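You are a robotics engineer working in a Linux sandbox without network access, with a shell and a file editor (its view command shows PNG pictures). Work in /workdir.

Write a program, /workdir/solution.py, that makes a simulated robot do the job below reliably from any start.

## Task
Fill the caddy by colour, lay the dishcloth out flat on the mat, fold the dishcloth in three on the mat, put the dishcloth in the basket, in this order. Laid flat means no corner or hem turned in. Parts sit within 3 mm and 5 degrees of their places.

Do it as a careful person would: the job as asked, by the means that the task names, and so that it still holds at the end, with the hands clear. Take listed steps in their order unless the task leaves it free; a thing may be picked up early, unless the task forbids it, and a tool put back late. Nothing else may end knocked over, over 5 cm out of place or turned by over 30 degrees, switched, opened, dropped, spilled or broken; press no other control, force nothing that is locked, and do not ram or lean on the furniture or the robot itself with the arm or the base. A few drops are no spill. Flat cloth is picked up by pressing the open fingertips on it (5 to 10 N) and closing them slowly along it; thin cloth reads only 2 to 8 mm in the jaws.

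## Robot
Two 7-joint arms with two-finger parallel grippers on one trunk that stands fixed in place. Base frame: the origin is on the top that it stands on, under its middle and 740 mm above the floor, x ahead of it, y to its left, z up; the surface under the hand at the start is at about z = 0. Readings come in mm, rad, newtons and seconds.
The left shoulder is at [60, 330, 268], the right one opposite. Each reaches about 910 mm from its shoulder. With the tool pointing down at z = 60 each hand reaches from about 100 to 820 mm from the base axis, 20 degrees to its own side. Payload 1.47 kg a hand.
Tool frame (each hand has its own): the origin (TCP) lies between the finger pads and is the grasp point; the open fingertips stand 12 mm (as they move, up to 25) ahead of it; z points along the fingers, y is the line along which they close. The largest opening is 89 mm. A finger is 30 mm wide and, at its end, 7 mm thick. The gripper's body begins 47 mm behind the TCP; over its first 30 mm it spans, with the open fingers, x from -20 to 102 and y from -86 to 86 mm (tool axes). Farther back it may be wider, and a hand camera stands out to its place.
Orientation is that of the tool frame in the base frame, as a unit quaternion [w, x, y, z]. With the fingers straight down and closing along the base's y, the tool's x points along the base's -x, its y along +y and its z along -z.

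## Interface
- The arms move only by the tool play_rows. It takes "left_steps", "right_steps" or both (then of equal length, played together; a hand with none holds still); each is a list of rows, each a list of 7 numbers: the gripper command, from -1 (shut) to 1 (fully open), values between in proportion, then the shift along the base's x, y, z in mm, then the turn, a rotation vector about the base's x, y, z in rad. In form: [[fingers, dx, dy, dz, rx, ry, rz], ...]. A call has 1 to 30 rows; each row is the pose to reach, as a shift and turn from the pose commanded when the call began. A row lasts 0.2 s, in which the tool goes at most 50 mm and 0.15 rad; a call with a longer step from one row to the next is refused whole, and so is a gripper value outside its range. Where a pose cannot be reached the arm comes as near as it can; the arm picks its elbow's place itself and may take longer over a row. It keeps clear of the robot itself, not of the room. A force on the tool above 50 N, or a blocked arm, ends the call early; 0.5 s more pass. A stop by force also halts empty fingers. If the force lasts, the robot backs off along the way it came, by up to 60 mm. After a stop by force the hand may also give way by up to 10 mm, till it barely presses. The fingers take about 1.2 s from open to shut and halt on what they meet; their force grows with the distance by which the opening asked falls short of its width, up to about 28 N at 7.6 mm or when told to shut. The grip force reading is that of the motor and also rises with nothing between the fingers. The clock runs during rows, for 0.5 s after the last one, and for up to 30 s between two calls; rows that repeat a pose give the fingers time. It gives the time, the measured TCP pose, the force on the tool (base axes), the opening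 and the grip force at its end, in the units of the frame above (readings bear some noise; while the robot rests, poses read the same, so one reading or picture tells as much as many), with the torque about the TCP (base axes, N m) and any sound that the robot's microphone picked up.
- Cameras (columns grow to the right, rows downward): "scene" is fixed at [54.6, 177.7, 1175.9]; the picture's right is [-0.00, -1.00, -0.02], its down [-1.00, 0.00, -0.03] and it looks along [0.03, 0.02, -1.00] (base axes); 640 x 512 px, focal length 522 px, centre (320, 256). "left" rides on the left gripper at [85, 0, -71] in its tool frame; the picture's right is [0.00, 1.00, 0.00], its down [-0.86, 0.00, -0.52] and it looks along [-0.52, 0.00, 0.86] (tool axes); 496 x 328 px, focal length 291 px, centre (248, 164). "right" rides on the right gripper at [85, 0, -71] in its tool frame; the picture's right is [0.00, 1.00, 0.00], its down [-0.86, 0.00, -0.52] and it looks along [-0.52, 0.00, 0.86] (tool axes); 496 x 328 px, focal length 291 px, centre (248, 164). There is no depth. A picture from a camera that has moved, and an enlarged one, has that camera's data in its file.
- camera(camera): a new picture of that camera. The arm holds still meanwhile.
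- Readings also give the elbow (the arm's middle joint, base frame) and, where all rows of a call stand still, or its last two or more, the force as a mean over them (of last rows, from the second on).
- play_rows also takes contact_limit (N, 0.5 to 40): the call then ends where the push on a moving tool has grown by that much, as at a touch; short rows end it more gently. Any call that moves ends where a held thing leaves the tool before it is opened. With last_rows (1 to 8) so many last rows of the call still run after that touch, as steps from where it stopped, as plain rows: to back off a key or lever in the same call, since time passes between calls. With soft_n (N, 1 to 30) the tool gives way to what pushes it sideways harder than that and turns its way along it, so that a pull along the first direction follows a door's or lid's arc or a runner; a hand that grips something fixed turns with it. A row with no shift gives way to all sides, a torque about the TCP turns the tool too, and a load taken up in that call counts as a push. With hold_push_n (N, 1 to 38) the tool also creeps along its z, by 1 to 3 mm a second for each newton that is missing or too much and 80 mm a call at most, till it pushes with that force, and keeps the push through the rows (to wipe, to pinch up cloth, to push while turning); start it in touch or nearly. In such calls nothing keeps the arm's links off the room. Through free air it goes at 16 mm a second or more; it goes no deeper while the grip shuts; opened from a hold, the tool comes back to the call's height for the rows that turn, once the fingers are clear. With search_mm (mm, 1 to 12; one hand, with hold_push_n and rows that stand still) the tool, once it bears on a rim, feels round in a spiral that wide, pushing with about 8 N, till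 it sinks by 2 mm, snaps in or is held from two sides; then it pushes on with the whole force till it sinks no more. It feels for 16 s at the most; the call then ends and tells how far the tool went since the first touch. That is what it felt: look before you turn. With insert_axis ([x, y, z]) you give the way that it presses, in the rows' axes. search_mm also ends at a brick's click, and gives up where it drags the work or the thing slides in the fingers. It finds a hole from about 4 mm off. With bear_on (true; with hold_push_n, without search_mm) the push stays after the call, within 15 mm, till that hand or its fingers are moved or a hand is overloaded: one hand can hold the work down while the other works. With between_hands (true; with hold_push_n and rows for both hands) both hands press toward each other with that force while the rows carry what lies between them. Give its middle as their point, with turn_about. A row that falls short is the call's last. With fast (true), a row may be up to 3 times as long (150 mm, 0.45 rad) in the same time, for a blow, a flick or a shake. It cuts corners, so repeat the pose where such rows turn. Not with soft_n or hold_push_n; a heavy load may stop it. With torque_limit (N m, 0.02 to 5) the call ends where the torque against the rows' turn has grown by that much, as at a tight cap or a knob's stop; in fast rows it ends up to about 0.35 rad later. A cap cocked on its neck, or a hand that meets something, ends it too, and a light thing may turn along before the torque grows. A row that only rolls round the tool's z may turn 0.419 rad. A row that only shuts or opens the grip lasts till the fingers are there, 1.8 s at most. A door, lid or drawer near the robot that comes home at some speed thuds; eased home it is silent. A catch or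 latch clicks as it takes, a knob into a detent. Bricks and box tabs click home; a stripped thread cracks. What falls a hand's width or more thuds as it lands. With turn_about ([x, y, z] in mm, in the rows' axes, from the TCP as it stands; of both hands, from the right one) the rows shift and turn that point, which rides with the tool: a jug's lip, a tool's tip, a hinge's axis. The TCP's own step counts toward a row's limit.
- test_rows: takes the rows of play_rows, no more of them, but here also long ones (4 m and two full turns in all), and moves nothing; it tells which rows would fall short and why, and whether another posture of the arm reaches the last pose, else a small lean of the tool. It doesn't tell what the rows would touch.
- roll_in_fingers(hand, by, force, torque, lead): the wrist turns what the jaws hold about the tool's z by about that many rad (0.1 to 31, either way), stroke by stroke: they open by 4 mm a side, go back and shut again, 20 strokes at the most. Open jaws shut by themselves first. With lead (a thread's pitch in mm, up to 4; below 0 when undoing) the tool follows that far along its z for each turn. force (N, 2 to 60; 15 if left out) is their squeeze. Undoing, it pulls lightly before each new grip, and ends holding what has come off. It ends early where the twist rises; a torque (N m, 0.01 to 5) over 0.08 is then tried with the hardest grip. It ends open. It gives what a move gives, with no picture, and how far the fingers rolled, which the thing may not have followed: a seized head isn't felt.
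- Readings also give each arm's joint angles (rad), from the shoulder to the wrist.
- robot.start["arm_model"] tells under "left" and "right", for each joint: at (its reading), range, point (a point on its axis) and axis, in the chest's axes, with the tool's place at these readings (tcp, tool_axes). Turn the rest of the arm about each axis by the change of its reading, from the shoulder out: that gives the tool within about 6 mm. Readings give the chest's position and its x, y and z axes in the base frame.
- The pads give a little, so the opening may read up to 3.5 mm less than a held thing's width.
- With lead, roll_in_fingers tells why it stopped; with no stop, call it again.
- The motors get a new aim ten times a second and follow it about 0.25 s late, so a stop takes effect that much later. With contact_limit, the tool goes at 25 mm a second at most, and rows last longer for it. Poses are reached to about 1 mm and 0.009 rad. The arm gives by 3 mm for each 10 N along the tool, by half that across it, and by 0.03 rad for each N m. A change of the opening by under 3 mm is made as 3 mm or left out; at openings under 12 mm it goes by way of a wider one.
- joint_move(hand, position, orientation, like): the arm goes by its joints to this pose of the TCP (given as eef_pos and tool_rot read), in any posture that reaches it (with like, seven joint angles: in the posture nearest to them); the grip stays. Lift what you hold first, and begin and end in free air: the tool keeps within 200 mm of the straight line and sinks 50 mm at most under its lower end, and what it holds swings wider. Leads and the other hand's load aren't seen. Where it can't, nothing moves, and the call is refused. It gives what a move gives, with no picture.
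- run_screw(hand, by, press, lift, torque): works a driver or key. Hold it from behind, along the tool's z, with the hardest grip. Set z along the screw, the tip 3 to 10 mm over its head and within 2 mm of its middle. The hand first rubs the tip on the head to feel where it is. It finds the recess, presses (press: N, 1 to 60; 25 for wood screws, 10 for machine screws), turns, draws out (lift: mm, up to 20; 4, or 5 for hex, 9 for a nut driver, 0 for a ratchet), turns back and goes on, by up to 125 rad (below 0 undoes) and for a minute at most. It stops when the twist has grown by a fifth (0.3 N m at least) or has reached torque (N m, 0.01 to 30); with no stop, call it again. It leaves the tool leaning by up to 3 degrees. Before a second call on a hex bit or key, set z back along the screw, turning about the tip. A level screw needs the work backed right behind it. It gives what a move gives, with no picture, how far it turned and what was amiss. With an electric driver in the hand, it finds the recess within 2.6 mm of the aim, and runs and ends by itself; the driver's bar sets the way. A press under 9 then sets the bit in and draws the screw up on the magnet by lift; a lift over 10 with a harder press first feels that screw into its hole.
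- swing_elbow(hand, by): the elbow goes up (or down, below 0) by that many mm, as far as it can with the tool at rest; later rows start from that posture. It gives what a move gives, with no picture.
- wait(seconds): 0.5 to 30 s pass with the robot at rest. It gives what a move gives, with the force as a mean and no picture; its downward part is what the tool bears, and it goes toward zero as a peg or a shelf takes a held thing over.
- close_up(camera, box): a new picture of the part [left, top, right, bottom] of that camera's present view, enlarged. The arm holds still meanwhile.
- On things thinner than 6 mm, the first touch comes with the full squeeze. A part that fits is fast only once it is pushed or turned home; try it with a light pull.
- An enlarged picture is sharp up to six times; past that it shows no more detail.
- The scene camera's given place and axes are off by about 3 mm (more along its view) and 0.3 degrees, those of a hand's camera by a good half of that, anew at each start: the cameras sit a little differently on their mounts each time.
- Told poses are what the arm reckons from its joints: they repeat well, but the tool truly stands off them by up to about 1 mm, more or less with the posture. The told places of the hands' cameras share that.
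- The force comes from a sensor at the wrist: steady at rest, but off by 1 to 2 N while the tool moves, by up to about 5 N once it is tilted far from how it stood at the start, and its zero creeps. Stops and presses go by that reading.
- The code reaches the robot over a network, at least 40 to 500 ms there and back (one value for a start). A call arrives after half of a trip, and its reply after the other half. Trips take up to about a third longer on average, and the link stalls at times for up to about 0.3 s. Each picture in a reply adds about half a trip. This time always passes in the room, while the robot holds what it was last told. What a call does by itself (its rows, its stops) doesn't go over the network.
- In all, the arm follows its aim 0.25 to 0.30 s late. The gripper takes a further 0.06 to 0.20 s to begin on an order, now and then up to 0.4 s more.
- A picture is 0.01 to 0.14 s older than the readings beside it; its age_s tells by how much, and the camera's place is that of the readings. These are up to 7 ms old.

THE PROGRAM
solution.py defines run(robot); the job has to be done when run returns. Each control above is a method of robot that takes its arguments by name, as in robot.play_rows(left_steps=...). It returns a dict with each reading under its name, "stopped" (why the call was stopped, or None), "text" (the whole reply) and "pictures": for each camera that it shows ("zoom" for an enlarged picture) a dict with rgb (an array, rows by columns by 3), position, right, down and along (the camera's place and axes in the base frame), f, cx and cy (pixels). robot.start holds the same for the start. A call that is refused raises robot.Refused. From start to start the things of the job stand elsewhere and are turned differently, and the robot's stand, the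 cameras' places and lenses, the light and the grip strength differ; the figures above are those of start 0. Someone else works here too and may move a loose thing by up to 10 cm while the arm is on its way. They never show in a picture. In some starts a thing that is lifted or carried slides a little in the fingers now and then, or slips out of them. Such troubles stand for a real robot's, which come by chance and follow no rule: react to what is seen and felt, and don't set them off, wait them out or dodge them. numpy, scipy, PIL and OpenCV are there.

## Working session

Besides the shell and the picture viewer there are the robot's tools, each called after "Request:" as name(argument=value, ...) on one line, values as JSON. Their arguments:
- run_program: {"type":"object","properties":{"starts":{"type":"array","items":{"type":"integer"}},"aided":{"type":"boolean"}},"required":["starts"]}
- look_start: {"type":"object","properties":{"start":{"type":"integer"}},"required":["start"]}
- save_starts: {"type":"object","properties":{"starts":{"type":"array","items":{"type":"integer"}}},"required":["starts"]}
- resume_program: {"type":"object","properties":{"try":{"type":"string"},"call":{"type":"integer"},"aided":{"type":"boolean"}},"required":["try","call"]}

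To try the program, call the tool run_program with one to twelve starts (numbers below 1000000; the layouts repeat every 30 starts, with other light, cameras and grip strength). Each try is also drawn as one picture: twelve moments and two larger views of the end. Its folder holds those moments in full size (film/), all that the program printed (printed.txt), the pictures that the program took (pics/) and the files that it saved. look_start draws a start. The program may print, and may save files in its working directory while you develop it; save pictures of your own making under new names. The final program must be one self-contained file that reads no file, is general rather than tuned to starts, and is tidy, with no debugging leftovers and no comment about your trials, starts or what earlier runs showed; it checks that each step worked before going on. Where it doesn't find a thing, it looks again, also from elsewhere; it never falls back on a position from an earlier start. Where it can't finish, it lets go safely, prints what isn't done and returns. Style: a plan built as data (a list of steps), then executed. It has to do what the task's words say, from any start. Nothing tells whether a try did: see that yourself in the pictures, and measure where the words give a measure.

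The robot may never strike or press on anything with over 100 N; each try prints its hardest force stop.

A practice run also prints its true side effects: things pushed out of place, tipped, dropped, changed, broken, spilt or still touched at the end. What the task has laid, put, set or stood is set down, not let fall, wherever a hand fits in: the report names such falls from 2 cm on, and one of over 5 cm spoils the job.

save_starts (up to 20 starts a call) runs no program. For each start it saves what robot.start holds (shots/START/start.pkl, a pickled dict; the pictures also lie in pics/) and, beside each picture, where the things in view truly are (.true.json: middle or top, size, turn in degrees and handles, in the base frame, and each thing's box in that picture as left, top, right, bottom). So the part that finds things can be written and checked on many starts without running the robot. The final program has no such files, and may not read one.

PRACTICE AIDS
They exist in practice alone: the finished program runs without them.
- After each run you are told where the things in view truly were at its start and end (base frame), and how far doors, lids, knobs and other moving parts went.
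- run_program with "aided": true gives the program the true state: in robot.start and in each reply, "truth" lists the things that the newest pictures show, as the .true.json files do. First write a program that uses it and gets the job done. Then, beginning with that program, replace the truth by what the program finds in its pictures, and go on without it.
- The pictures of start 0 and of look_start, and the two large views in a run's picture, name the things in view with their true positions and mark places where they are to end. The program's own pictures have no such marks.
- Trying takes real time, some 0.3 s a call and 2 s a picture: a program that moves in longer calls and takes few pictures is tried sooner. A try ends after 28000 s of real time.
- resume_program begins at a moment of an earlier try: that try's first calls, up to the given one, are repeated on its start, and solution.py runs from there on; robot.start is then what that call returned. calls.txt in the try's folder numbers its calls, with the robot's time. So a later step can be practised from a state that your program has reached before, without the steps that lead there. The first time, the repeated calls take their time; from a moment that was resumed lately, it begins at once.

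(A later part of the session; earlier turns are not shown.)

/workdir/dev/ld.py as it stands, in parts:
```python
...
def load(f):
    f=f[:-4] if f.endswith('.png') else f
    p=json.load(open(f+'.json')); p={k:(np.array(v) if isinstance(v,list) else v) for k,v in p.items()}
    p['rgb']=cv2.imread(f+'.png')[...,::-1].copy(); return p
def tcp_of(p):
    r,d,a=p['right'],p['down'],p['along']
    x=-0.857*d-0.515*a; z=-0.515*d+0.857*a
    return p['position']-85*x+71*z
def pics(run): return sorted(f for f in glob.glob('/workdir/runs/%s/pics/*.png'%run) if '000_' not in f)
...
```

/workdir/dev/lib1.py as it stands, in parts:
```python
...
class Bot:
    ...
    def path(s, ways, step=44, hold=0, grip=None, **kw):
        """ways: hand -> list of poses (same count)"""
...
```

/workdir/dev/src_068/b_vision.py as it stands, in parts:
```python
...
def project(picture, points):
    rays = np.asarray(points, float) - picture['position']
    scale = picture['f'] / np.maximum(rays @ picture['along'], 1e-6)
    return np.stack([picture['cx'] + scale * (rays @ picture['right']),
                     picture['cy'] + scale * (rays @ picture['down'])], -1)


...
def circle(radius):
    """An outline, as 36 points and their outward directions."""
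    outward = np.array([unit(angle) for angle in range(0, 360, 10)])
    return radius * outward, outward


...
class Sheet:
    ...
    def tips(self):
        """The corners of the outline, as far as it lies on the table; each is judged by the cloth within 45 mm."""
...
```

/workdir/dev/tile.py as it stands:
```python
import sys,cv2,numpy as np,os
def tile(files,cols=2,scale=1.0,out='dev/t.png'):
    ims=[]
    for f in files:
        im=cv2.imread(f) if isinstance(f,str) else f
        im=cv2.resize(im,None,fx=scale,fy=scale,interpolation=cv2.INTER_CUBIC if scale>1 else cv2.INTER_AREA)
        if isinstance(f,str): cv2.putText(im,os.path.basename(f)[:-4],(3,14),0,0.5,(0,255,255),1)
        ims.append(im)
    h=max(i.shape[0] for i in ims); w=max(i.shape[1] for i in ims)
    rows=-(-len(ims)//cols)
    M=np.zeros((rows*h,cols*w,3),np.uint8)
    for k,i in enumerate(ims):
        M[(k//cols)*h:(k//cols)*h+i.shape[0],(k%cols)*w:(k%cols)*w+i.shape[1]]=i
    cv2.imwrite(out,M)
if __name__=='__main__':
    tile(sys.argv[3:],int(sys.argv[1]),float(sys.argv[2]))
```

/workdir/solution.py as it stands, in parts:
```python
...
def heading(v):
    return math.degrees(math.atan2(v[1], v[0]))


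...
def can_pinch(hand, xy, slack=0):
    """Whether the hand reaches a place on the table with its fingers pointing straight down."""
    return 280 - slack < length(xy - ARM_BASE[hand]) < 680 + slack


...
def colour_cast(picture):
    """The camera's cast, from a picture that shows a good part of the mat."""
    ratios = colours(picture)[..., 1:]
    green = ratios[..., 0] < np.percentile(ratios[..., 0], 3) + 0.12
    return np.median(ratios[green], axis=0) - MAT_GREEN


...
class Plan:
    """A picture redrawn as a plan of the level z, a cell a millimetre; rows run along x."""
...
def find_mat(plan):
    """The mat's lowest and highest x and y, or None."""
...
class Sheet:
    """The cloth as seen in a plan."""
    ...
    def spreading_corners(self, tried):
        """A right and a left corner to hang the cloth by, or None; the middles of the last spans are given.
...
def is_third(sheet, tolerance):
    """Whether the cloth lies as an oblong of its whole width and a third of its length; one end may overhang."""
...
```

```bash
cd /workdir; sed -n 800,1290p solution.py
```

```text
    """
    to_overlap = lambda p: (p[:2] - goal) @ unit(yaw - 90) - (CADDY_SIZE[1] / 2 - HOLE_ROW + TIN_RADIUS - 7)
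    corners = way_round(start[:2], goal, others, 57)
    z = start[2] + (CADDY_TOP + 8 if corners else TIN_HEIGHT + 20)
    route = [start, pose(start[:2], z, start[3])]
    for corner in corners or [goal]:
        here, there = route[-1], pose(corner, z, yaw)
        before, past = to_overlap(here), -to_overlap(there)
        for stop in [here + (there - here) * before / (before + past), there] if min(before, past) > 5 else [there]:
            route += list(np.linspace(route[-1], stop, math.ceil(length((stop - route[-1])[:2]) / 80) + 1)[1:])
    return route


def take_tin_back(arms, route):
    """Goes back along a route, a little higher, and stands the held tin where it was."""
    arms.go('left', arms.raised('left', 10), *(p + [0, 0, 10, 0, 0, 0] for p in route[:0:-1]), step=20)
    lower_and_let_go(arms, route[0][:2], route[0][2] - 4)


def put_tin_home(job, tin, others):
    arms = job.arms
    yaw = heading(job.row) - 180
    hover(arms, tin.hole, CADDY_TOP + LOOK_FROM + 20, yaw)
    plan = job.close_look('left', tin.hole, 50, CADDY_TOP)
    hole = centre_outline(plan, tin.hole, circle(HOLE_RADIUS), 12)
    if contrasts(plan, hole[None], circle(HOLE_RADIUS))[0, 4:13].mean() < 0.25:
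        raise Setback('the caddy is no longer where it was')
    aim = hole - grip_tin(job, tin, others) * unit(yaw)
    route, gripped = tin_route(arms.pose('left'), aim, yaw, others), arms.picture('left')
    for i, station in enumerate(route[1:], 1):
        stopped = arms.go('left', station, contact_limit=4)
        if not holds_tin(arms):
            arms.jaws(['left'], [TIN_OPENING])
            arms.go('left', arms.raised('left', 90))
            raise Setback('a tin slipped out of the fingers')
        if stopped or i + 1 < len(route) and has_slid(gripped, arms.picture('left')):
            take_tin_back(arms, route[:i])
            raise Setback('a tin slid in the fingers')
    is_high = lambda: arms.pose('left')[2] > route[0][2] + CADDY_TOP - 8
    for _ in range(2):
        if is_high():
            arms.go('left', pose(aim, route[0][2] - 4, yaw), contact_limit=4)
    if is_high() and holds_tin(arms) and not has_slid(gripped, arms.picture('left')):
        arms.jaws(['left'], [0, 0], hold_push_n=8, search_mm=5)
        if is_high():
            take_tin_back(arms, route)
            raise Setback('a tin did not go into its hole')
    arms.jaws(['left'], [46, TIN_OPENING - 6])
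    arms.go('left', arms.raised('left', OVER_TINS - arms.pose('left')[2]))
    tin.place = hole


def fill_caddy(job):
    tins = survey_caddy(job)
    others = lambda tin: [other.place for other in tins if other is not tin]
    for tin in tins:
        if tin.axis is not None:
            stand_up(job, tin, others(tin))
    for tin in sorted((tin for tin in tins if not tin.is_home()), key=lambda tin: is_cramped(tin.place)):
        if is_cramped(tin.place):
            bring_out(job, tin)
        put_tin_home(job, tin, others(tin))


def caddy_is_full(job):
    return all(tin.is_home() for tin in survey_caddy(job))


# ---------------------------------------------------------------- the dishcloth

MAT_VIEWS = [((320, 180), -90), ((340, 140), -110), ((300, 220), -75)]
BASKET_VIEWS = [(230, 590), (300, 540), (200, 650)]
LEFT_ASIDE = pose((380, 560), 220, -140)
EDGE_VIEW = pose((520, -110), 260, -270, (0, 10))
SPREAD_YAW = {'left': -270, 'right': -90}
PINCH_FORCE = 7
RIDGE_OPENING = 54
RIDGE_FLOP = 16               # how far a ridge that is let go falls over
BARE_HEM = 18                 # of the lowest layer, left uncovered by the fold
OVERHANG = 28                 # of the folded cloth beyond the table's edge
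GRIP_ASIDE = 13               # from the folded cloth's middle toward its loose lowest corner
AHEAD = np.array([1.0, 0])


def survey_mat(job):
    """The cloth as it lies on the mat; the mat's own place is noted on the way."""
    job.arms.go('left', LEFT_ASIDE)
    job.arms.centre_elbow('left')
    for xy, yaw in MAT_VIEWS:
        picture = job.survey('right', xy, yaw)
        plan = Plan(picture, job.cast['right'], (300, 180), (280, 380), MAT_TOP + 2)
        if job.mat is None:
            job.mat = find_mat(plan)
        if job.mat is not None:
            job.sheet = Sheet(plan)
            return job.sheet
    raise Setback('the mat is not in sight')


def survey_basket(job):
    """The basket's middle and long axis, and the cloth in or beside it."""
    for xy in BASKET_VIEWS:
        picture = job.survey('left', xy, 0, 520)
        job.arms.centre_elbow('left')
        found = find_basket(Plan(picture, job.cast['left'], (230, 590), (330, 260), BASKET_RIM))
        if found:
            return *found, Sheet(Plan(picture, job.cast['left'], found[0] - [0, 100], (260, 300), BASKET_FLOOR + 5))
    raise Setback('the basket is not in sight')


def check_unmoved(job, sheet, plan):
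    """Calls for a new survey if a close look belies the last one, unless that one was called for in this way."""
    job.doubted = not job.doubted and not sheet.matches(plan)
    if job.doubted:
        raise Setback('the cloth is no longer where it was')


def holds_cloth(arms, hand):
    return arms.opening[hand] == 0 and 0.7 < arms.gap(hand) < 14


def carry(arms, ways, step=30):
    if arms.move(ways, step=step) or not all(holds_cloth(arms, hand) for hand in ways):
        raise Setback('the cloth slipped out of the fingers or the way was blocked')


def let_go(arms, hands, opening=30):
    arms.jaws(hands, [opening / 2, opening])
    arms.move({hand: [arms.raised(hand, 80)] for hand in hands})


def pinch(arms, poses, opening):
    """Presses the open fingertips on the cloth at these poses, closes them along it and lifts it a little."""
    hands = list(poses)
    arms.move({hand: [p + [0, 0, 55, 0, 0, 0]] for hand, p in poses.items()}, opening=opening)
    arms.move({hand: [p + [0, 0, 8, 0, 0, 0]] for hand, p in poses.items()}, contact_limit=4)
    if all(arms.pose(hand)[2] < p[2] + 20 for hand, p in poses.items()):
        arms.jaws(hands, [opening] * 4, hold_push_n=PINCH_FORCE)
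        arms.jaws(hands, np.linspace(opening, 0, 8)[1:], hold_push_n=PINCH_FORCE)
        arms.move({hand: [arms.raised(hand, 18)] for hand in hands}, rest=3)


def clear_of_mat_edge(job, middle, to_finger):
    """The middle of a pinch, drawn inward until the outer finger does not have to climb on to the mat."""
    on_mat = lambda point, margin: (abs(point - job.mat.mean(0)) < np.ptp(job.mat, axis=0) / 2 + margin).all()
    drawn = [middle - share * to_finger for share in np.linspace(0, 1.2, 13) if on_mat(middle, 8)]
    return next((point for point in drawn if on_mat(point + to_finger, 2)), middle)


def pinch_corner(job, hand, corner, yaw, turn=0, floor=MAT_TOP, outside=8, by_weave=True):
    """Pinches a corner after a close look at it, at about this yaw.

    The jaws close along the corner's own direction, or across the hem that is turned from it by 45 degrees.
    """
    arms, (point, outward, _) = job.arms, corner
    depth = 46 - outside
    for _ in range(5):
        closing = unit(heading(outward) + turn)
        yaw = heading(closing) + 90 + best_yaw(hand, [(point, heading(closing) + 90)], yaw)
        arms.go(hand, pose(point - 25 * outward, 150, yaw), opening=depth + outside)
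        sheet = Sheet(job.close_look(hand, point, 130, floor + 2))
        if not len(sheet.on_table):
            break
        expected, point = point, sheet.tip_near(point, outward)
        if not can_pinch(hand, point, 15):
            break
        if length(point - expected) > 50:
            continue
        edge = point
        if turn:
            offset = sheet.weave_offset(point, closing) if by_weave else 0
            closing, yaw = unit(heading(closing) + offset), yaw + offset
            edge = sheet.edge_point(point + 13 * np.sign(turn) * left_of(closing), -closing)
        middle = clear_of_mat_edge(job, edge - (depth - outside) / 2 * closing, (depth + outside) / 2 * closing)
        pinch(arms, {hand: pose(middle, floor + 3, yaw)}, depth + outside)
        if holds_cloth(arms, hand):
            return
        let_go(arms, [hand])
        depth, outside = depth + 9, outside - 6
    raise Setback('a corner of the cloth could not be pinched')


def take_out(job):
    """Draws the cloth out of the basket by a corner and along the mat."""
    arms = job.arms
    middle, axis, sheet = survey_basket(job)
    if sheet.area < 0.05:
        raise Setback('the cloth is not in sight')
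    if sheet.share_within(middle, axis, BASKET_SIZE) > 0.97:
        outward = unit(heading(axis) - 45)
        corner = Corner(sheet.points[np.argmax(sheet.points @ outward)], outward, 90)
        pinch_corner(job, 'left', corner, heading(axis), -45, BASKET_FLOOR, 4, by_weave=False)
    else:
        corner = min(free_corners(sheet, 'left'), key=lambda corner: corner.point[1] + corner.angle)
        pinch_corner(job, 'left', corner, -40)
    start, goal = arms.pose('left'), job.mat[0] + [97, 6]
    way = unit(heading(goal - start[:2]))
    carry(arms, {'left': [pose(start[:2], 115, start[3]), pose(0.58 * start[:2] + 0.42 * goal, 100, start[3] / 2 - 40),
                          pose(goal - 60 * way, 45, -80), pose(goal, 8, -80)]}, 35)
    let_go(arms, ['left'])


def free_corners(sheet, hand):
    corners = [tip for tip in sheet.tips() if can_pinch(hand, tip.point)]
    if not corners:
        raise Setback('no corner of the cloth is within reach')
    return corners


def trail(job, hand):
    """Lifts the cloth by the point that a hand holds and lays it out along the mat."""
    arms, ((_, right), (far, left)) = job.arms, job.mat
    if hand == 'left':
        first, last = pose((far - 70, left + 50), 480, -180), pose((far - 130, right + 10), 15, -180)
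    else:
        arms.go('left', LEFT_ASIDE)
        first, last = pose((far - 70, right + 40), 420, -135), pose((far - 120, left - 190), 15, -135)
    arms.go(hand, pose(arms.pose(hand)[:2], max(arms.pose(hand)[2], 200), arms.yaw[hand]), first,
            np.r_[0.8 * last[:2] + 0.2 * first[:2], 70, last[3:]], last, step=35)
    let_go(arms, [hand], 50)


def grip_corners(job, right, left):
    """Takes two corners; the right hand draws the cloth on first where the left one lies by its arm or by the basket."""
    arms = job.arms
    is_square = lambda corner: 80 < corner.angle < 130
    turned = heading(left.point - right.point) - 90
    pinch_corner(job, 'right', right, SPREAD_YAW['right'] + turned, 45 * is_square(right))
    if not can_pinch('left', left.point) or left.point[1] > job.mat[1][1]:
        goal, span = np.array([job.mat[1][0] + 80, job.mat[0][1]]), length(left.point - right.point)
        carry(arms, {'right': [arms.raised('right', 40), pose(goal, 60, heading(left.point - goal) - 180)]}, 25)
        way = heading(left.point - goal) - 8
        left = left._replace(point=goal + min(span + 50, 400) * unit(way), outward=unit(way - 45))
    pinch_corner(job, 'left', left, SPREAD_YAW['left'] + turned, -45 * is_square(left))


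def smooth_corner(arms, hand):
    """Strokes the corner below a hand toward the robot, just above the mat; the pinch leaves it standing up."""
    here = arms.pose(hand)
    lean = within_reach(hand, pose(here[:2] - 50 * AHEAD, MAT_TOP, here[3]))[4:]
    at = lambda x, z: pose(here[:2] + x * AHEAD, z, here[3], lean)
    arms.go(hand, at(12, 25), opening=0, pause=3)
    arms.go(hand, at(12, 0), step=4, contact_limit=2)
    z = arms.pose(hand)[2] + 4.5
    arms.go(hand, at(12, z), at(-50, z), step=8)
    arms.go(hand, at(-50, z + 20), at(0, 110))


def spread(job):
    """Hangs the cloth between both hands beyond the table's edge and draws it back on to the mat."""
    arms = job.arms
    edge, middle = job.mat[1][0], job.mat[:, 1].mean() + 10

    def through(span, *stations):
        carry(arms, {hand: [pose((edge + x, middle + side * span / 2), z, SPREAD_YAW[hand]) for x, z in stations]
                     for hand, side in (('left', 1), ('right', -1))})

    span = length(arms.pose('left')[:2] - arms.pose('right')[:2]) - 10
    carry(arms, {hand: [arms.raised(hand, 60)] for hand in HANDS})
    through(span, (-20, 330))
    arms.go('right', arms.pose('right') - [0, 520 - span, 0, 0, 0, 0], step=5, contact_limit=2)
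    span = arms.pose('left')[1] - arms.pose('right')[1] - 8
    through(span, (70, 320), (70, 150), (0, 60), (-140, 45), (-273, 24))
    let_go(arms, HANDS, 60)
    if abs(span + 35 - CLOTH_LENGTH) < 25:
        for hand in HANDS:
            smooth_corner(arms, hand)


def lay_flat(job):
    """One move toward a flat cloth, chosen by how it lies."""
    sheet, job.sheet = job.sheet or survey_mat(job), None
    if sheet.area < 0.08 or sheet.points[:, 1].max() > job.mat[1][1] + 45:
        job.arms.go('right', RIGHT_ASIDE)
        return take_out(job)
    pair = sheet.spreading_corners(job.spans_tried[-5:])
    if pair:
        job.spans_tried.append((pair[0].point + pair[1].point) / 2)
        grip_corners(job, *pair)
        return spread(job)
    middle = sheet.points.mean(0)
    job.arms.go('right', RIGHT_ASIDE)
    pinch_corner(job, 'left', max(free_corners(sheet, 'left'), key=lambda c: length(c.point - middle) - c.angle), -180)
    trail(job, 'left')


def lies_on_mat(job, sheet):
    return sheet.share_within(job.mat.mean(0), AHEAD, job.mat[1] - job.mat[0] + 10) > 0.98


def cloth_is_flat(job):
    sheet = job.sheet or survey_mat(job)
    if sheet.area < 0.94:
        return False
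    widths, lengths = sheet.extents()
    return (widths.min() > 0.93 * CLOTH_WIDTH and lengths.min() > 0.94 * CLOTH_LENGTH and sheet.bluntness() < 780
            and lies_on_mat(job, sheet))


def fold(job):
    """Pinches a ridge two thirds along the cloth and lays it on the right end; the last third trails on top."""
    arms, sheet, job.sheet = job.arms, job.sheet, None
    job.overhang = OVERHANG
    near_right, far_right, far_left, near_left = sheet.corners()
    along = unit(heading(near_left + far_left - near_right - far_right))
    out, yaw = -left_of(along), heading(along) - 270
    hems, grips = {}, {}
    for hand, right, left, inward, inside in (('left', far_right, far_left, -out, 22), ('right', near_right, near_left, out, 36)):
        hems[hand] = sheet.edge_point(right + inside * inward, along)
        ridge = (hems[hand] + 2 * sheet.edge_point(left + inside * inward, -along) + BARE_HEM * along) / 3 + 3 * along
        grips[hand] = sheet.edge_point(ridge - inside * inward, inward) + inside * inward
    arms.go('right', pose(grips['right'] - 120 * along, 200, yaw), opening=RIDGE_OPENING)
    arms.move({hand: [pose(grip, 150, yaw)] for hand, grip in grips.items()}, opening=RIDGE_OPENING)
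    check_unmoved(job, sheet, job.close_look('left', grips['left'], 200, MAT_TOP + 2))
    for wider in (0, 6, 12):
        empty = {hand: pose(grip, MAT_TOP + 3, yaw) for hand, grip in grips.items() if not holds_cloth(arms, hand)}
        if empty:
            pinch(arms, empty, RIDGE_OPENING + wider)
    if all(holds_cloth(arms, hand) for hand in HANDS):
        line_up = lambda hand, by: grips[hand] + ((hems[hand] - grips[hand]) @ along + by) * along
        arms.move({hand: [pose(grips[hand] - 60 * along, 60, yaw), pose(line_up(hand, 118), 60, yaw)] for hand in HANDS}, step=15)
        for hand in HANDS:
            sheet = Sheet(job.close_look(hand, hems[hand], 90, MAT_TOP + 1))
            hems[hand] = sheet.edge_point(line_up(hand, 19), along)
        arms.move({hand: [pose(line_up(hand, BARE_HEM + RIDGE_FLOP), 14, yaw)] for hand in HANDS}, step=15)
    let_go(arms, HANDS)
    arms.go('right', pose(grips['right'] - 400 * along + 100 * out, 250, -150))


def is_third(sheet, tolerance):
    """Whether the cloth lies as an oblong of its whole width and a third of its length; one end may overhang."""
    if not 0.26 < sheet.area < 0.41:
        return False
    widths, thirds = sheet.extents()
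    unseen = 2 * OVERHANG if sheet.points[:, 0].max() > TABLE_EDGE - 8 else 0
    errors = abs(3 * thirds / CLOTH_LENGTH - 1.03)
    return (-unseen - 24 < np.median(widths) - CLOTH_WIDTH < 24
            and np.median(errors) < tolerance and errors.max() < tolerance + 0.07)


def cloth_is_folded(job):
    return is_third(job.sheet or survey_mat(job), 0.13)


def far_end(sheet):
    """The middle of the folded cloth's far end, reckoned from the near one, and the way that it faces."""
    out = unit(sheet.direction())
    return sheet.edge_point(sheet.points.mean(0) - CLOTH_WIDTH / 2 * out, out) + (CLOTH_WIDTH + 5) * out, out


def slide(job, by):
    """Presses on the lowest layer's bare hem and draws the folded cloth toward the table's edge."""
    arms, sheet, job.sheet = job.arms, job.sheet, None
    out, stroke, corner = unit(sheet.direction()), min(by + 14, 90), sheet.corners()[1]
    yaw, left = heading(out) - 180, left_of(out)
    hem = sheet.edge_point(corner - max(40, corner[0] + stroke - job.mat[1][0] - 5) * out, left)
    arms.go('right', pose(hem, 150, yaw), opening=50)
    plan = job.close_look('right', hem, 150, MAT_TOP + 1)
    check_unmoved(job, sheet, plan)
    hem = Sheet(plan).edge_point(hem, left)
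    arms.go('right', pose(hem - 6 * left, 50, yaw, -3 * left), opening=0, rest=3)
    arms.go('right', pose(hem - 6 * left, MAT_TOP + 7, yaw, -3 * left), pose(hem + 8 * left, MAT_TOP + 5, yaw, -3 * left),
            contact_limit=4)
    arms.jaws(['right'], [0] * 4, hold_push_n=PINCH_FORCE)
    arms.go('right', arms.pose('right') + [stroke, -0.45 * stroke, 0, 0, 0, 0], step=6, pause=6, hold_push_n=PINCH_FORCE)
    arms.go('right', arms.raised('right', 80))


def slide_to_edge(job):
    for enough in (8, 11, 14, 17, 20):
        missing = TABLE_EDGE + job.overhang - far_end(job.sheet)[0][0]
        if missing < enough:
            return
        slide(job, missing)
        if not cloth_is_folded(job):
            raise Setback('the fold came apart')
    raise Setback('the folded cloth does not come to the edge of the table')


def scoop(job):
    """Takes the overhanging end by its faces: one finger goes under it and lifts it, the other closes on it."""
    arms, sheet, job.sheet = job.arms, job.sheet, None
    end, out = far_end(sheet)
    end, yaw = end - GRIP_ASIDE * left_of(out), heading(out) - 90
    arms.go('left', pose((450, 350), 250, -90), pose(end - 30 * out, 150, yaw), opening=OPEN)
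    plan = job.close_look('left', end, 150, 0)
    check_unmoved(job, sheet, plan)
    edge = end + (find_table_edge(plan) - end[0] + 15 * abs(out[1])) / out[0] * out

    def lower_finger_at(beyond, z, opening=OPEN, lean=42):
        inward, up = opening / 2 * unit(lean) + OPEN_SHORTER * (opening / OPEN) ** 2 * unit(lean - 90)
        return pose(edge + (beyond - inward) * out, z + up, yaw, -lean * out)

    arms.go('left', lower_finger_at(30, 60), lower_finger_at(30, 20))
    under = ((28, -30), (18, -45), (4, -45), (4, 8), (-3, 11))
    if not arms.go('left', *(lower_finger_at(*at) for at in under), contact_limit=5):
        arms.go('left', lower_finger_at(-6, 11, 0, 38), step=4, shutting=True, rest=4)
    if holds_cloth(arms, 'left'):
        carry(arms, {'left': [lower_finger_at(-15, 45, 0, 25), lower_finger_at(-85, 90, 0, 0)]}, 15)
        left_behind = Sheet(Plan(arms.picture('right'), job.cast['right'], edge - [10, 0], (22, 110), 0))
        if not left_behind.area:
            return carry(arms, {'left': [lower_finger_at(-170, 350, 0, 0)]}, 25)
        arms.go('left', lower_finger_at(-15, 45, 0, 25), lower_finger_at(-6, 11, 0, 38), step=15)
    arms.jaws(['left'], [20])
    arms.go('left', lower_finger_at(30, 15, 20, 30), lower_finger_at(40, 100, 20, 20), step=15)
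    job.overhang += 8
    raise Setback('the end of the folded cloth was not caught whole')


def put_in_basket(job):
    """Lifts the folded cloth by one end and lays it down along the basket's floor."""
    arms = job.arms
    slide_to_edge(job)
    arms.go('right', EDGE_VIEW)
    middle, axis, _ = survey_basket(job)
    scoop(job)

    def along_basket(*stations, aside=5):
        return [pose(middle + x * axis - aside * left_of(axis), z, heading(axis) - 90, -lean * axis) for x, z, lean in stations]

    carry(arms, {'left': [pose(ARM_BASE['left'] + 330 * AHEAD, 350, arms.yaw['left'])]})
    if arms.swing('left', *along_basket((-150, 350, 0))):
        raise Setback('the way to the basket was blocked')
    carry(arms, {'left': along_basket((-168, 310, 0), (-165, 265, 0), aside=0) + along_basket((40, 120, 0))
                         + along_basket((104, 50, 0), (106, 30, 0), aside=24)}, 15)
    arms.go('left', *along_basket((108, 22, 32)), step=6, contact_limit=6)
    arms.jaws(['left'], [20, 20])
    arms.go('left', *along_basket((135, 45, 32), (160, 90, 25), (160, 200, 0)), step=20)


def cloth_is_in_basket(job):
    middle, axis, sheet = survey_basket(job)
    return is_third(sheet, 0.17) and sheet.share_within(middle, axis, np.subtract(BASKET_SIZE, 10)) > 0.99


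# ---------------------------------------------------------------- the plan

Step = collections.namedtuple('Step', 'name act is_done tries needs_previous')

PLAN = [
    Step('find the mat', survey_mat, lambda job: job.mat is not None, 2, False),
    Step('fill the caddy by colour', fill_caddy, caddy_is_full, 24, False),
    Step('lay the dishcloth out flat', lay_flat, cloth_is_flat, 20, False),
    Step('fold the dishcloth in three', fold, cloth_is_folded, 6, True),
    Step('put the dishcloth in the basket', put_in_basket, cloth_is_in_basket, 7, True),
]


def put_down(job):
    """Sets down whatever the hands still hold, and leaves them open."""
    arms = job.arms
    if arms.opening['left'] == 0 and holds_tin(arms):
        lower_and_let_go(arms, arms.pose('left')[:2], TIN_GRIP - 4)
    holding = [hand for hand in HANDS if holds_cloth(arms, hand)][:1]
    for hand in HANDS:
        if arms.opening[hand] == 0 and hand not in holding:
            let_go(arms, [hand], 50)
    if holding == ['left']:
        arms.go('right', RIGHT_ASIDE)
    for hand in holding:
        trail(job, hand)


def succeeds(job, *actions):
    """Does these in turn and returns the last one's answer; after a setback the hands are emptied."""
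    try:
        return [action(job) for action in actions][-1]
    except (Setback, job.arms.robot.Refused) as setback:
        print('Setback:', setback)
        put_down(job)
        return False


def run(robot):
    job = Job(robot)
    tries = collections.Counter()
    at = 0
    while at < len(PLAN) and tries[at] < PLAN[at].tries:
        tries[at] += 1
        if succeeds(job, PLAN[at].act, PLAN[at].is_done):
            print('Done:', PLAN[at].name)
            at += 1
            continue
        while PLAN[at].needs_previous and not succeeds(job, PLAN[at - 1].is_done):
            at -= 1
    for step in PLAN[at:]:
        print('Not done:', step.name)
```

```bash
cd /workdir; ls runs | tail -20; for d in runs/069* runs/07*; do echo == $d; head -c 2500 $d/printed.txt; done; cat dev/y7.py; grep -n "DEV" src/d_cloth.py | head -30
```

```text
067_start86
067_start87
067_start89
068_start100
068_start101
068_start102
068_start103
068_start104
068_start105
068_start106
068_start89
068_start96
068_start97
068_start98
068_start99
069_start104
070_start104
071_start104
072_start104
073_start89
== runs/069_start104
4 ([216, 305, 398, 38, 287, 296, 1880], 0.7) [[506, 225, 1], [179, 60, 31], [308, 190, 7], [338, 451, 1]] [367 185 263 282] open 0.71 top 37.0
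11 pinch {'right': array([175.4,  36.4,   6. , -34.2,   0. ,   0. ])} 46 [(array([174.8,  36.7,  22.2, -34.4,  -0.2,   0.3]), 2.8, array([-0.5,  0.5,  0.5]))]
19 pinch {'left': array([ 309.5,  417.8,    6. , -237.9,    0. ,    0. ])} 46 [(array([ 309.7,  416.6,   19.7, -237.7,    0.2,    0. ]), 2.4, array([-0.2,  0.1, -0.1]))]
== runs/070_start104
1 over [[-158, 76, 64], [-137, -63, 67], [-152, -64, 359], [-194, 1, 313]] [ 28.3 590.6 349.7 -97.2   0.    0. ]
3 touch [[-176, 76, 10], [-142, -56, 9], [-168, -59, 274], [-209, 6, 229]] [ 14.3 597.4 265.5 -97.5   0.    0. ]
5 mid [[-174, 74, 12], [-142, -56, 9], [45, -65, 130], [-15, 31, 93]] [216.9 565.9 119.4 -97.6  -3.2  -5.1]
7 taut [[-157, 65, 33], [-136, -55, 9], [120, -83, 34], [59, 6, 28]] [281.  538.   30.4 -97.9   0.1   0.1]
9 laid [[-158, 65, 31], [-136, -55, 9], [130, -56, 23], [60, 11, 38]] [284.1 557.9  22.5 -97.4 -32.    4.2]
11 open [[-158, 65, 31], [-137, -55, 9], [133, -67, 15], [59, 4, 28]] [284.  557.8  21.5 -97.4 -31.8   4.2]
13 out [[-158, 65, 31], [-137, -55, 9], [133, -69, 10], [62, -2, 21]] [310.6 553.   45.8 -97.4 -31.8   4.2]
15 end [[-158, 65, 31], [-137, -55, 9], [133, -69, 10], [62, -2, 21]] [336.7 549.8 199.6 -97.7  -0.2   0. ]
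== runs/071_start104
time: 346.6
left_eef_pos: [313.9, 418.3, 29.5]
left_tool_rot: [0.0, 0.86, -0.51, 0.001]
left_contact_force: [-0.2, -0.3, 1.1]
left_ft_torque: [-0.02, -0.02, 0.03]
left_finger_gap: 2.4
left_grip_force: 25.3
left_joint angles: [-0.628, -0.208, 0.347, 2.958, 0.194, 0.386, -1.538]
left_elbow: [61.2, 308.2, 564.9]
right_eef_pos: [176.6, 34.9, 46.3]
right_tool_rot: [-0.002, 0.31, 0.951, -0.003]
right_contact_force: [-0.5, 0.7, 0.7]
right_ft_torque: [-0.05, -0.1, 0.01]
right_finger_gap: 2.0
right_grip_force: 26.1
right_joint angles: [0.794, 0.089, 0.457, 2.559, -0.073, 0.511, -1.197]
right_elbow: [95.0, -261.9, 556.0]
left joints allow a turn about the tool's z of: [1.745, -4.538]
chest position: [0.0, -0.1, 268.0]
chest axes: [[1.0, 0.0, 0.0], [0.0, 1.0, 0.0], [0.0, 0.0, 1.0]]
stops so far: 1, the hardest at 50 N
stopped in row 1 (left hand): the force on the tool passed its limit at 50 N (the
== runs/072_start104
4 ([217, 304, 399, 38, 287, 296, 1944], 0.7) [[506, 225, 1], [179, 60, 31], [308, 190, 7], [338, 451, 1]] [367 185 263 282] open 0.71 top 37.0
11 pinch [('right', array([175.3,  36.6]), 3.2)]
19 pinch [('left', array([440. , 259.8]), 3.2)]
36 ([68, 181, 195, 236, 298, 384, 742], 0.46) [[245, 376, 5], [211, 35, 27], [178, 191, 4], [295, 416, 4]] [343 161 254  64] open 0.47 top 39.0
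43 pinch [('right', array([244.5,  27.9]), 1.6)]
53 pinch [('left', array([351.8, 293.2]), 9.2)]
62 ([44, 181, 253, 71, 325, 446, 2589], 0.59) [[388, 255, 4], [202, -36, 4], [430, 129, 5], [156, 422, 21]] [345 281 401 286] open 0.59 top 33.0
69 pinch [('right', array([411.4, 129. ]), 2.4)]
77 pinch [('left', array([374.5, 262.3]), 2.4)]
94 ([273, 290, 302, 353, 373, 388, 1296], 0.85) [[429, 311, 4], [435, 26, 31], [167, -13, 15], [154, 369, 13]] [286 271 382 281] open 0.86 top 31.0
101 pinch [('right', array([415. ,  21.7]), 2.8)]
108 pinch [('left', array([427.2, 340.9]), 6.8)]
117 ([243, 255, 261, 400, 417, 422, 1252], 0.84) [[211, 341, 9], [160, 40, 4], [415, -28, 4], [427, 389, 7]] [305 264 417 221] open 0.85 top 34.0
124 pinch [('right', array([400.5, -13.3]), 2.4)]
131 pinch [('left', array([416.6, 373.6]), 2.4)]
148 ([285, 296, 304, 409, 414, 421, 1108], 0.98) [[454, 409, 10], [438, 15, 30], [169, -14, 17], [171, 396, 15]] [395 271 410 283] open 0.99 top 30.0
== runs/073_start89
3 ([170, 207, 283, 86, 408, 419, 693], 0.71) [[322, 469, 1], [427, 77, 5], [151, -15, 13], [290, 376, 6]] [406 291 415  98] open 0.75 top 17.0
10 pinch [('right', array([410.1,  85.1]), 2.5)]
18 pinch [('left', array([445.9, 302.8]), 2.5)]
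35 ([288, 297, 302, 408, 415, 419, 527], 0.98) [[163, 398, 16], [172, -15, 16], [459, -27, 5], [450, 394, 4]] [413 287 421 287] open 1.0 top 17.0
flat after 1

T={104: ([[94.0, -66.0], [469.0, 428.0]], [0.0851782989501953, 0.020060291290283194], [0.02422897338867186, -0.008253583908081064]), 89: ([[96.0, -64.0], [468.0, 428.0]], [-0.00521119117736818, 0.015580644607543936], [0.03309695243835448, 0.01728867530822753])}
@guarded
def run(robot):
    job=Job(robot); mat,cl,cr=T[104 if robot.start['time']<340 else 89]; job.mat=np.array(mat); job.cast={'left':np.array(cl),'right':np.array(cr)}
    _p=pinch
    def logged(arms,poses,opening):
        _p(arms,poses,opening); say('pinch',[(h,arms.pose(h)[:2],arms.gap(h)) for h in poses])
    globals()['pinch']=logged
    for i in range(5):
        if succeeds(job,lay_flat,cloth_is_flat): print('flat after',i+1); break
99:        log('corner', expected, point) #DEV
113:        say('missed', hand, arms.gap(hand), arms.pose(hand)) #DEV
199:    log('span', span) #DEV
214:    log('pairs', sheet.costs[:3]) #DEV
257:            if wider: say('ridge', wider, arms.gap('left'), arms.gap('right')) #DEV
263:            log('hem', hand, (sheet.edge_point(line_up(hand, 19), along) - hems[hand]) @ along) #DEV
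306:    arms.picture('right') #DEV
313:        log('missing', missing) #DEV
331:    log('edge', edge, end, heading(out)) #DEV
341:    arms.picture('left'); say('scooped', arms.gap('left'), end, round(heading(out))) #DEV
345:        show('lifted', log) #DEV
369:    log('swung', arms.readings['left_joint angles']) #DEV
370:    arms.picture('left'); show('over %s'%arms.pose('left')[:2],log) #DEV
373:    arms.picture('left'); show('taut',log) #DEV
375:    arms.picture('left'); show('laid',log) #DEV
```

```bash
cd /workdir; cat dev/ld.py; cat dev/verify.py; sed -n 1,12p runs/068_start96/calls.txt; ls runs/068_start96 runs/068_start96/pics | head -40; cat mkfinal.sh mk.sh
```

```text
import sys,json,glob,cv2,numpy as np
sys.path.insert(0,'/workdir'); sys.path.insert(0,'/workdir/dev')
from tile import tile
def load(f):
    f=f[:-4] if f.endswith('.png') else f
    p=json.load(open(f+'.json')); p={k:(np.array(v) if isinstance(v,list) else v) for k,v in p.items()}
    p['rgb']=cv2.imread(f+'.png')[...,::-1].copy(); return p
def tcp_of(p):
    r,d,a=p['right'],p['down'],p['along']
    x=-0.857*d-0.515*a; z=-0.515*d+0.857*a
    return p['position']-85*x+71*z
def pics(run): return sorted(f for f in glob.glob('/workdir/runs/%s/pics/*.png'%run) if '000_' not in f)
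if __name__=='__main__':
    for f in pics(sys.argv[1]):
        p=load(f); print(f.split('/')[-1][:-4],tcp_of(p).round().astype(int).tolist(),end='; ')
import sys; sys.path.insert(0,'/workdir/dev')
from ld import *
from solution import *
rows=[[],[],[],[]]
for r in sorted(glob.glob('/workdir/runs/%s_start*'%sys.argv[1])):
    r=r.split('/')[-1]; cad=bas=None; mats=[]
    for f in pics(r):
        p=load(f); t=tcp_of(p)
        if t[2]<400: continue
        if 'left' in f and t[1]<0: cad=p
        elif 'left' in f: bas=p
        else: mats.append((p,Sheet(Plan(p,colour_cast(p),(300,180),(280,380),5))))
    if bas is None or not mats: print(r,"incomplete"); continue
    k=max([i for i,(p,S) in enumerate(mats) if S.area>0.9] or [0])
    flat,fold_=mats[k],mats[min(k+1,len(mats)-1)]
    def dims(S):
        if S.area<0.1: return None
        a,b=S.extents(); return round(S.area,3),[int(q) for q in (a.min(),np.median(a),a.max(),b.min(),np.median(b),b.max(),S.bluntness())]
    print(r,'passes',k,'flat',dims(flat[1]),'fold',dims(fold_[1]))
    def plan(p,x0,x1,y0,y1,z,s):
        xy=np.array([x0,y0])+np.indices((int((x1-x0)*s),int((y1-y0)*s))).transpose(1,2,0)/s
        px=project(p,np.dstack([xy,np.full(xy.shape[:2],z)])).astype(np.float32)-0.5
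        im=cv2.remap(p['rgb'][...,::-1].copy(),px,None,cv2.INTER_CUBIC)[:,::-1].transpose(1,0,2).copy()
        im=np.clip(im*(235/np.percentile(im,99.5)),0,255).astype(np.uint8)
        cv2.putText(im,r.split('start')[1],(2,16),0,0.6,(0,255,255),2); return im
    s=0.75
    m=find_basket(Plan(bas,colour_cast(bas),(230,590),(330,260),42))[0]
    rows[0].append(np.vstack([plan(cad,80,500,-290,-160,40,s),plan(flat[0],80,500,-75,445,5,s),plan(fold_[0],80,500,-30,200,8,s),plan(bas,m[0]-210,m[0]+210,m[1]-140,m[1]+140,15,s)]))
ims=rows[0]
for j in range(0,len(ims),6): cv2.imwrite('/workdir/dev/v%d.png'%(j//6),np.hstack(ims[j:j+6]))
1 4.7 s play_rows
2 8.2 s play_rows
3 8.3 s camera
4 12.3 s play_rows
5 17.0 s play_rows
6 17.2 s camera
7 19.9 s joint_move
8 23.4 s play_rows
9 23.6 s camera
10 25.2 s play_rows
11 25.4 s camera
12 26.7 s play_rows
runs/068_start96:
calls.txt
film
film.png
pics
printed.txt
solution.py

runs/068_start96/pics:
000_left.json
000_left.png
000_right.json
000_right.png
000_scene.json
000_scene.png
004_right.json
004_right.png
008_left.json
008_left.png
012_left.json
012_left.png
014_left.json
014_left.png
016_left.json
016_left.png
020_left.json
020_left.png
022_left.json
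022_left.png
025_left.json
025_left.png
027_left.json
027_left.png
035_left.json
035_left.png
037_left.json
037_left.png
039_left.json
039_left.png
043_left.json
#!/bin/bash
cd /workdir; cat src/0_head.py src/a_motion.py src/b_vision.py src/c_tins.py src/d_cloth.py src/e_plan.py | grep -v '#DEV$' > solution.py
python3 -c "import solution"; python3 - <<'P'
import ast,re,collections
s=open('/workdir/solution.py').read(); t=ast.parse(s)
words=collections.Counter(re.findall(r'\w+',s))
names=[n.name for n in ast.walk(t) if isinstance(n,(ast.FunctionDef,ast.ClassDef))]+[n.id for n in ast.walk(t) if isinstance(n,ast.Name) and isinstance(n.ctx,ast.Store)]
print('unused:',sorted({n for n in names if words[n]<2}),'lines',s.count('\n'),'longest',max(map(len,s.split('\n'))))
import builtins
defined=set(names)|{a.arg for n in ast.walk(t) if isinstance(n,ast.arguments) for a in n.args+n.kwonlyargs+[x for x in (n.vararg,n.kwarg) if x]}|{(a.asname or a.name).split('.')[0] for n in ast.walk(t) if isinstance(n,(ast.Import,ast.ImportFrom)) for a in n.names}|set(dir(builtins))|{n.name for n in ast.walk(t) if isinstance(n,ast.ExceptHandler)}
print('undefined:',{n.id for n in ast.walk(t) if isinstance(n,ast.Name)}-defined)
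P
#!/bin/bash
cd /workdir; cat src/a_motion.py src/b_vision.py src/c_tins.py src/d_cloth.py src/e_plan.py dev/dbg.py dev/$1.py > solution.py; python3 -m pyflakes solution.py 2>/dev/null | grep -i undefined; python3 -c "import solution"; rm -f log.txt
```

```bash
cd /workdir; cat > dev/offmat.py <<'P'
import sys; sys.path.insert(0,'/workdir/dev')
from ld import *
from solution import *
from multiprocessing import Pool
def one(r):
    out=[]; mat=None; n=0
    for f in pics(r):
        if 'right' not in f: continue
        p=load(f); t=tcp_of(p)
        if t[2]<400: continue
        plan=Plan(p,colour_cast(p),(300,180),(280,380),5)
        if mat is None: mat=find_mat(plan)
        S=Sheet(plan)
        if mat is None or S.area<0.08 or S.area>0.94 or S.points[:,1].max()>mat[1][1]+45: continue
        if is_third(S,0.17): continue
        pair=S.spreading_corners([]); n+=1
        if pair and pair[1].point[1]>mat[1][1]:
            out.append((r,f.split('/')[-1],pair[0].point.tolist(),pair[1].point.tolist(),round(heading(pair[1].point-pair[0].point)),can_pinch('left',pair[1].point),mat[1][1]))
    return n,out
rs=[r.split('/')[-1] for k in ('059','060','061','068') for r in sorted(glob.glob('/workdir/runs/%s_start*'%k))]
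with Pool(4) as P: res=P.map(one,rs)
print(sum(n for n,_ in res))
for n,o in res:
    for x in o: print(x)
P
nproc; time python3 dev/offmat.py
```

```text
2
64
('059_start67', '258_right.png', [396.0, 108.0], [172.0, 433.0], 125, False, np.float64(425.0))
('060_start72', '233_right.png', [419.0, 54.0], [321.0, 457.0], 104, True, np.float64(427.0))
('068_start104', '194_right.png', [157.0, 21.0], [339.0, 449.0], 67, True, np.float64(428.0))
('068_start89', '248_right.png', [426.0, 80.0], [319.0, 468.0], 105, True, np.float64(428.0))
real	0m17.858s
user	0m33.379s
sys	0m1.625s
```

```bash
cd /workdir; cp solution.py dev/final_073.py; grep -n "can_pinch('left'\|spreading_corners" src/*.py; grep -n "class Job" -A28 src/*.py | head -50; grep -n "def spreading_corners" -A32 src/b_vision.py
```

```text
src/b_vision.py:315:    def spreading_corners(self, tried):
src/b_vision.py:332:                    and (can_pinch('left', left.point) or right.point[0] > 250 and heading(span) > 80))
src/d_cloth.py:165:    if not can_pinch('left', left.point) or left.point[1] > job.mat[1][1]:
src/d_cloth.py:213:    pair = sheet.spreading_corners(job.spans_tried[-5:])
src/c_tins.py:9:class Job:
src/c_tins.py-10-    """The arms, and what has been seen so far."""
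src/c_tins.py-11-
src/c_tins.py-12-    def __init__(self, robot):
src/c_tins.py-13-        self.arms = Arms(robot)
src/c_tins.py-14-        self.cast = {}
src/c_tins.py-15-        self.row = None
src/c_tins.py-16-        self.mat = None
src/c_tins.py-17-        self.sheet = None
src/c_tins.py-18-        self.doubted = False
src/c_tins.py-19-        self.spans_tried = []
src/c_tins.py-20-        self.overhang = OVERHANG
src/c_tins.py-21-
src/c_tins.py-22-    def survey(self, hand, xy, yaw, height=540):
src/c_tins.py-23-        """A picture from straight above xy; it has to show a part of the mat."""
src/c_tins.py-24-        self.arms.go(hand, view_pose(xy, height, yaw), opening=OPEN)
src/c_tins.py-25-        picture = self.arms.picture(hand)
src/c_tins.py-26-        self.cast[hand] = colour_cast(picture)
src/c_tins.py-27-        return picture
src/c_tins.py-28-
src/c_tins.py-29-    def close_look(self, hand, middle, half_size, z):
src/c_tins.py-30-        picture = anchored(self.arms.picture(hand), self.arms.frame(hand)[0])
src/c_tins.py-31-        return Plan(picture, self.cast[hand], middle, half_size, z)
src/c_tins.py-32-
src/c_tins.py-33-
src/c_tins.py-34-# ---------------------------------------------------------------- the caddy
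src/c_tins.py-35-
src/c_tins.py-36-TIN_VIEWS = [((280, -160), -270), ((340, -90), -255), ((240, -90), -275), ((220, -150), -262)]
src/c_tins.py-37-RIGHT_ASIDE = pose((400, -480), 350, -60)
315:    def spreading_corners(self, tried):
316-        """A right and a left corner to hang the cloth by, or None; the middles of the last spans are given.
317-
318-        Best are the ends of a long hem that faces away. A short span leaves an end turned over,
319-        which only the longest span shakes out.
320-        """
321-        def cost(pair):
322-            span = pair[1].point - pair[0].point
323-            beyond = ((self.points - pair[0].point) @ left_of(span) < 0).mean()
324-            covered = abs(self.weave_offset(pair[0].point + span / 2 + left_of(span) / 20, span))
325-            least, most = sorted(abs(self.weave_offset(corner.point, span)) for corner in pair)
326-            blunt = sum(max(0, corner.angle - 110) for corner in pair)
327-            size = max((400 - length(span)) / 4, 0, (length(span) - 440) / 4)
328-            return 90 * beyond + covered + least + 0.3 * most + blunt + size + abs(heading(span) - 90) / 4
329-        def can_be_held(right, left):
330-            span = left.point - right.point
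331-            return (length(span) > 190 and -10 < heading(span) < 145 and can_pinch('right', right.point)
332-                    and (can_pinch('left', left.point) or right.point[0] > 250 and heading(span) > 80))
333-        width = lambda pair: length(pair[1].point - pair[0].point)
334-        repeats = lambda pair: sum(length((pair[0].point + pair[1].point) / 2 - middle) < 60 for middle in tried)
335-        pairs = [pair for pair in itertools.permutations([tip for tip in self.tips() if tip.angle < 145], 2) if can_be_held(*pair)]
336-        self.costs = [(round(cost(p)), p[0].point, p[1].point) for p in sorted(pairs, key=cost)] #DEV
337-        if not pairs:
338-            return None
339-        best = min(pairs, key=cost)
340-        if width(best) < (CLOTH_LENGTH - 35 if repeats(best) else CLOTH_WIDTH + 5):
341-            best = max(pairs, key=width)
342-        return best if repeats(best) < 4 else None
343-
344-    def direction(self):
345-        return (cv2.minAreaRect(self.points.astype(np.float32))[2] + 45) % 90 - 45
346-
347-    def corners(self):
```

```bash
cd /workdir; python3 - <<'P'
import re
def sub(f,a,b):
    s=open(f).read(); assert s.count(a)==1,(f,a); open(f,'w').write(s.replace(a,b))
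sub('src/b_vision.py',"def spreading_corners(self, tried):","def spreading_corners(self, tried, suits_left):")
sub('src/b_vision.py',"and (can_pinch('left', left.point) or right.point[0] > 250","and (suits_left(left.point) or right.point[0] > 250")
sub('src/d_cloth.py',"if not can_pinch('left', left.point) or left.point[1] > job.mat[1][1]:","if not job.suits_left(left.point):")
sub('src/d_cloth.py',"sheet.spreading_corners(job.spans_tried[-5:])","sheet.spreading_corners(job.spans_tried[-5:], job.suits_left)")
sub('src/d_cloth.py','"""Takes two corners; the right hand draws the cloth on first where the left one lies by its arm or by the basket."""','"""Takes two corners; the right hand draws the cloth on first where the left hand has no room at its one."""')
sub('src/c_tins.py',"""        return Plan(picture, self.cast[hand], middle, half_size, z)
""","""        return Plan(picture, self.cast[hand], middle, half_size, z)

    def suits_left(self, xy):
        \"\"\"Whether the left hand can pinch there, clear of its own arm and of the basket.\"\"\"
        return can_pinch('left', xy) and xy[1] < self.mat[1][1]
""")
P
./mkfinal.sh; diff solution.py dev/final_068.py
cat > dev/offmat2.py <<'P'
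import sys; sys.path.insert(0,'/workdir/dev')
from ld import *
from solution import *
ims=[]
for r,f in [('059_start67','258_right'),('060_start72','233_right'),('068_start104','194_right'),('068_start89','248_right')]:
    p=load('runs/%s/pics/%s.png'%(r,f)); plan=Plan(p,colour_cast(p),(300,180),(280,380),5); S=Sheet(plan)
    old=S.spreading_corners([],lambda xy:can_pinch('left',xy)); new=S.spreading_corners([],lambda xy:can_pinch('left',xy) and xy[1]<428)
    print(r,[c.point.tolist() for c in old],new and [c.point.tolist() for c in new],[(t.point.tolist(),round(t.angle)) for t in S.tips()])
    im=p['rgb'][...,::-1].copy()
    for pair,col,rad in ((old,(255,0,0),9),(new,(0,255,255),5)):
        for c in pair or []: cv2.circle(im,tuple(project(p,np.r_[c.point,5]).astype(int).tolist()),rad,col,2)
    ims.append(im)
cv2.imwrite('dev/om.png',np.vstack([np.hstack(ims[:2]),np.hstack(ims[2:])]))
P
python3 dev/offmat2.py
```

```text
unused: [] lines 1290 longest 133
undefined: set()
549c549
<     def spreading_corners(self, tried, suits_left):
---
>     def spreading_corners(self, tried):
566c566
<                     and (suits_left(left.point) or right.point[0] > 250 and heading(span) > 80))
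---
>                     and (can_pinch('left', left.point) or right.point[0] > 250 and heading(span) > 80))
636,639d635
<     def suits_left(self, xy):
<         """Whether the left hand can pinch there, clear of its own arm and of the basket."""
<         return can_pinch('left', xy) and xy[1] < self.mat[1][1]
< 
1027c1023
<     """Takes two corners; the right hand draws the cloth on first where the left hand has no room at its one."""
---
>     """Takes two corners; the right hand draws the cloth outward first where the left one lies too near its arm."""
1032c1028
<     if not job.suits_left(left.point):
---
>     if not can_pinch('left', left.point):
1079c1075
<     pair = sheet.spreading_corners(job.spans_tried[-5:], job.suits_left)
---
>     pair = sheet.spreading_corners(job.spans_tried[-5:])
059_start67 [[396.0, 108.0], [172.0, 433.0]] [[396.0, 108.0], [172.0, 433.0]] [([191.0, -66.0], 86), ([301.0, 19.0], 171), ([396.0, 108.0], 110), ([365.0, 266.0], 101), ([197.0, 428.0], 93), ([172.0, 433.0], 74), ([171.0, -32.0], 144)]
060_start72 [[419.0, 54.0], [321.0, 457.0]] [[419.0, 54.0], [321.0, 457.0]] [([419.0, 54.0], 110), ([416.0, 120.0], 168), ([321.0, 457.0], 100), ([165.0, 412.0], 117), ([144.0, -17.0], 73), ([265.0, 4.0], 172)]
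068_start104 [[157.0, 21.0], [339.0, 449.0]] [[264.0, 46.0], [167.0, 353.0]] [([339.0, 449.0], 104), ([276.0, 424.0], 170), ([167.0, 353.0], 141), ([157.0, 21.0], 72), ([264.0, 46.0], 145), ([479.0, 204.0], 158), ([479.0, 260.0], 174)]
068_start89 [[426.0, 80.0], [319.0, 468.0]] [[426.0, 80.0], [319.0, 468.0]] [([154.0, -16.0], 70), ([294.0, 23.0], 171), ([426.0, 80.0], 114), ([419.0, 137.0], 163), ([319.0, 468.0], 102), ([169.0, 422.0], 114)]
```

View /workdir/dev/om.png

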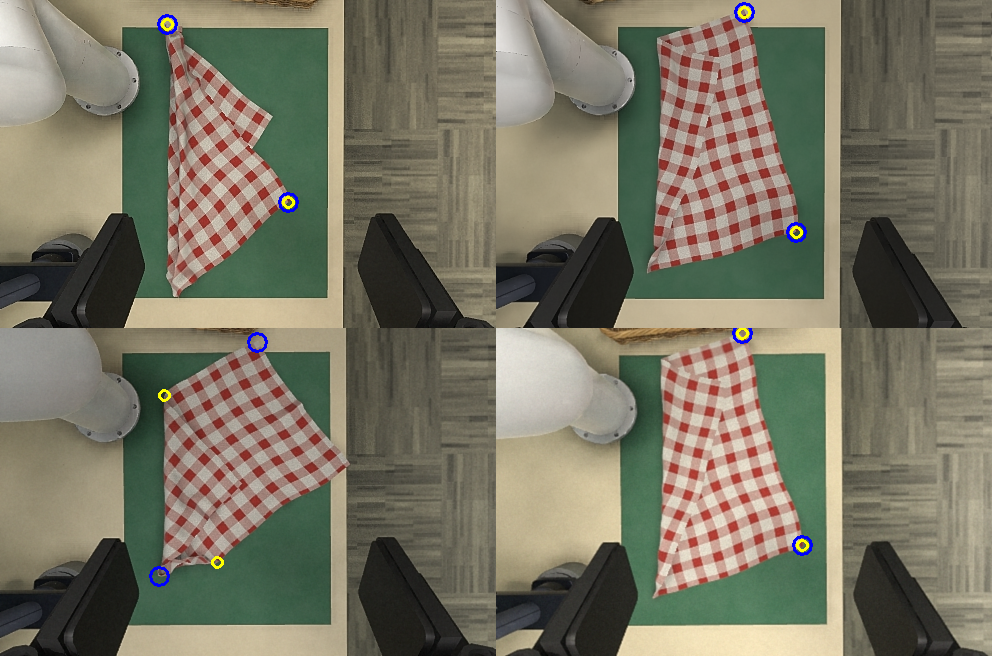

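```bash
cd /workdir; python3 - <<'P'
def sub(f,a,b):
    s=open(f).read(); assert s.count(a)==1,(f,a); open(f,'w').write(s.replace(b,a) if False else s.replace(a,b))
sub('src/b_vision.py',"def spreading_corners(self, tried, suits_left):","def spreading_corners(self, tried):")
sub('src/b_vision.py',"and (suits_left(left.point) or right.point[0] > 250","and (can_pinch('left', left.point) or right.point[0] > 250")
sub('src/d_cloth.py',"if not job.suits_left(left.point):","if not can_pinch('left', left.point) or left.point[1] > job.mat[1][1]:")
sub('src/d_cloth.py',"sheet.spreading_corners(job.spans_tried[-5:], job.suits_left)","sheet.spreading_corners(job.spans_tried[-5:])")
sub('src/d_cloth.py','"""Takes two corners; the right hand draws the cloth on first where the left hand has no room at its one."""','"""Takes two corners; the right hand draws the cloth on first where the left one lies by its arm or by the basket."""')
sub('src/c_tins.py',"""
    def suits_left(self, xy):
        \"\"\"Whether the left hand can pinch there, clear of its own arm and of the basket.\"\"\"
        return can_pinch('left', xy) and xy[1] < self.mat[1][1]
""","")
P
./mkfinal.sh; cmp solution.py dev/final_073.py && echo same
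```

```text
unused: [] lines 1286 longest 133
undefined: set()
same
```

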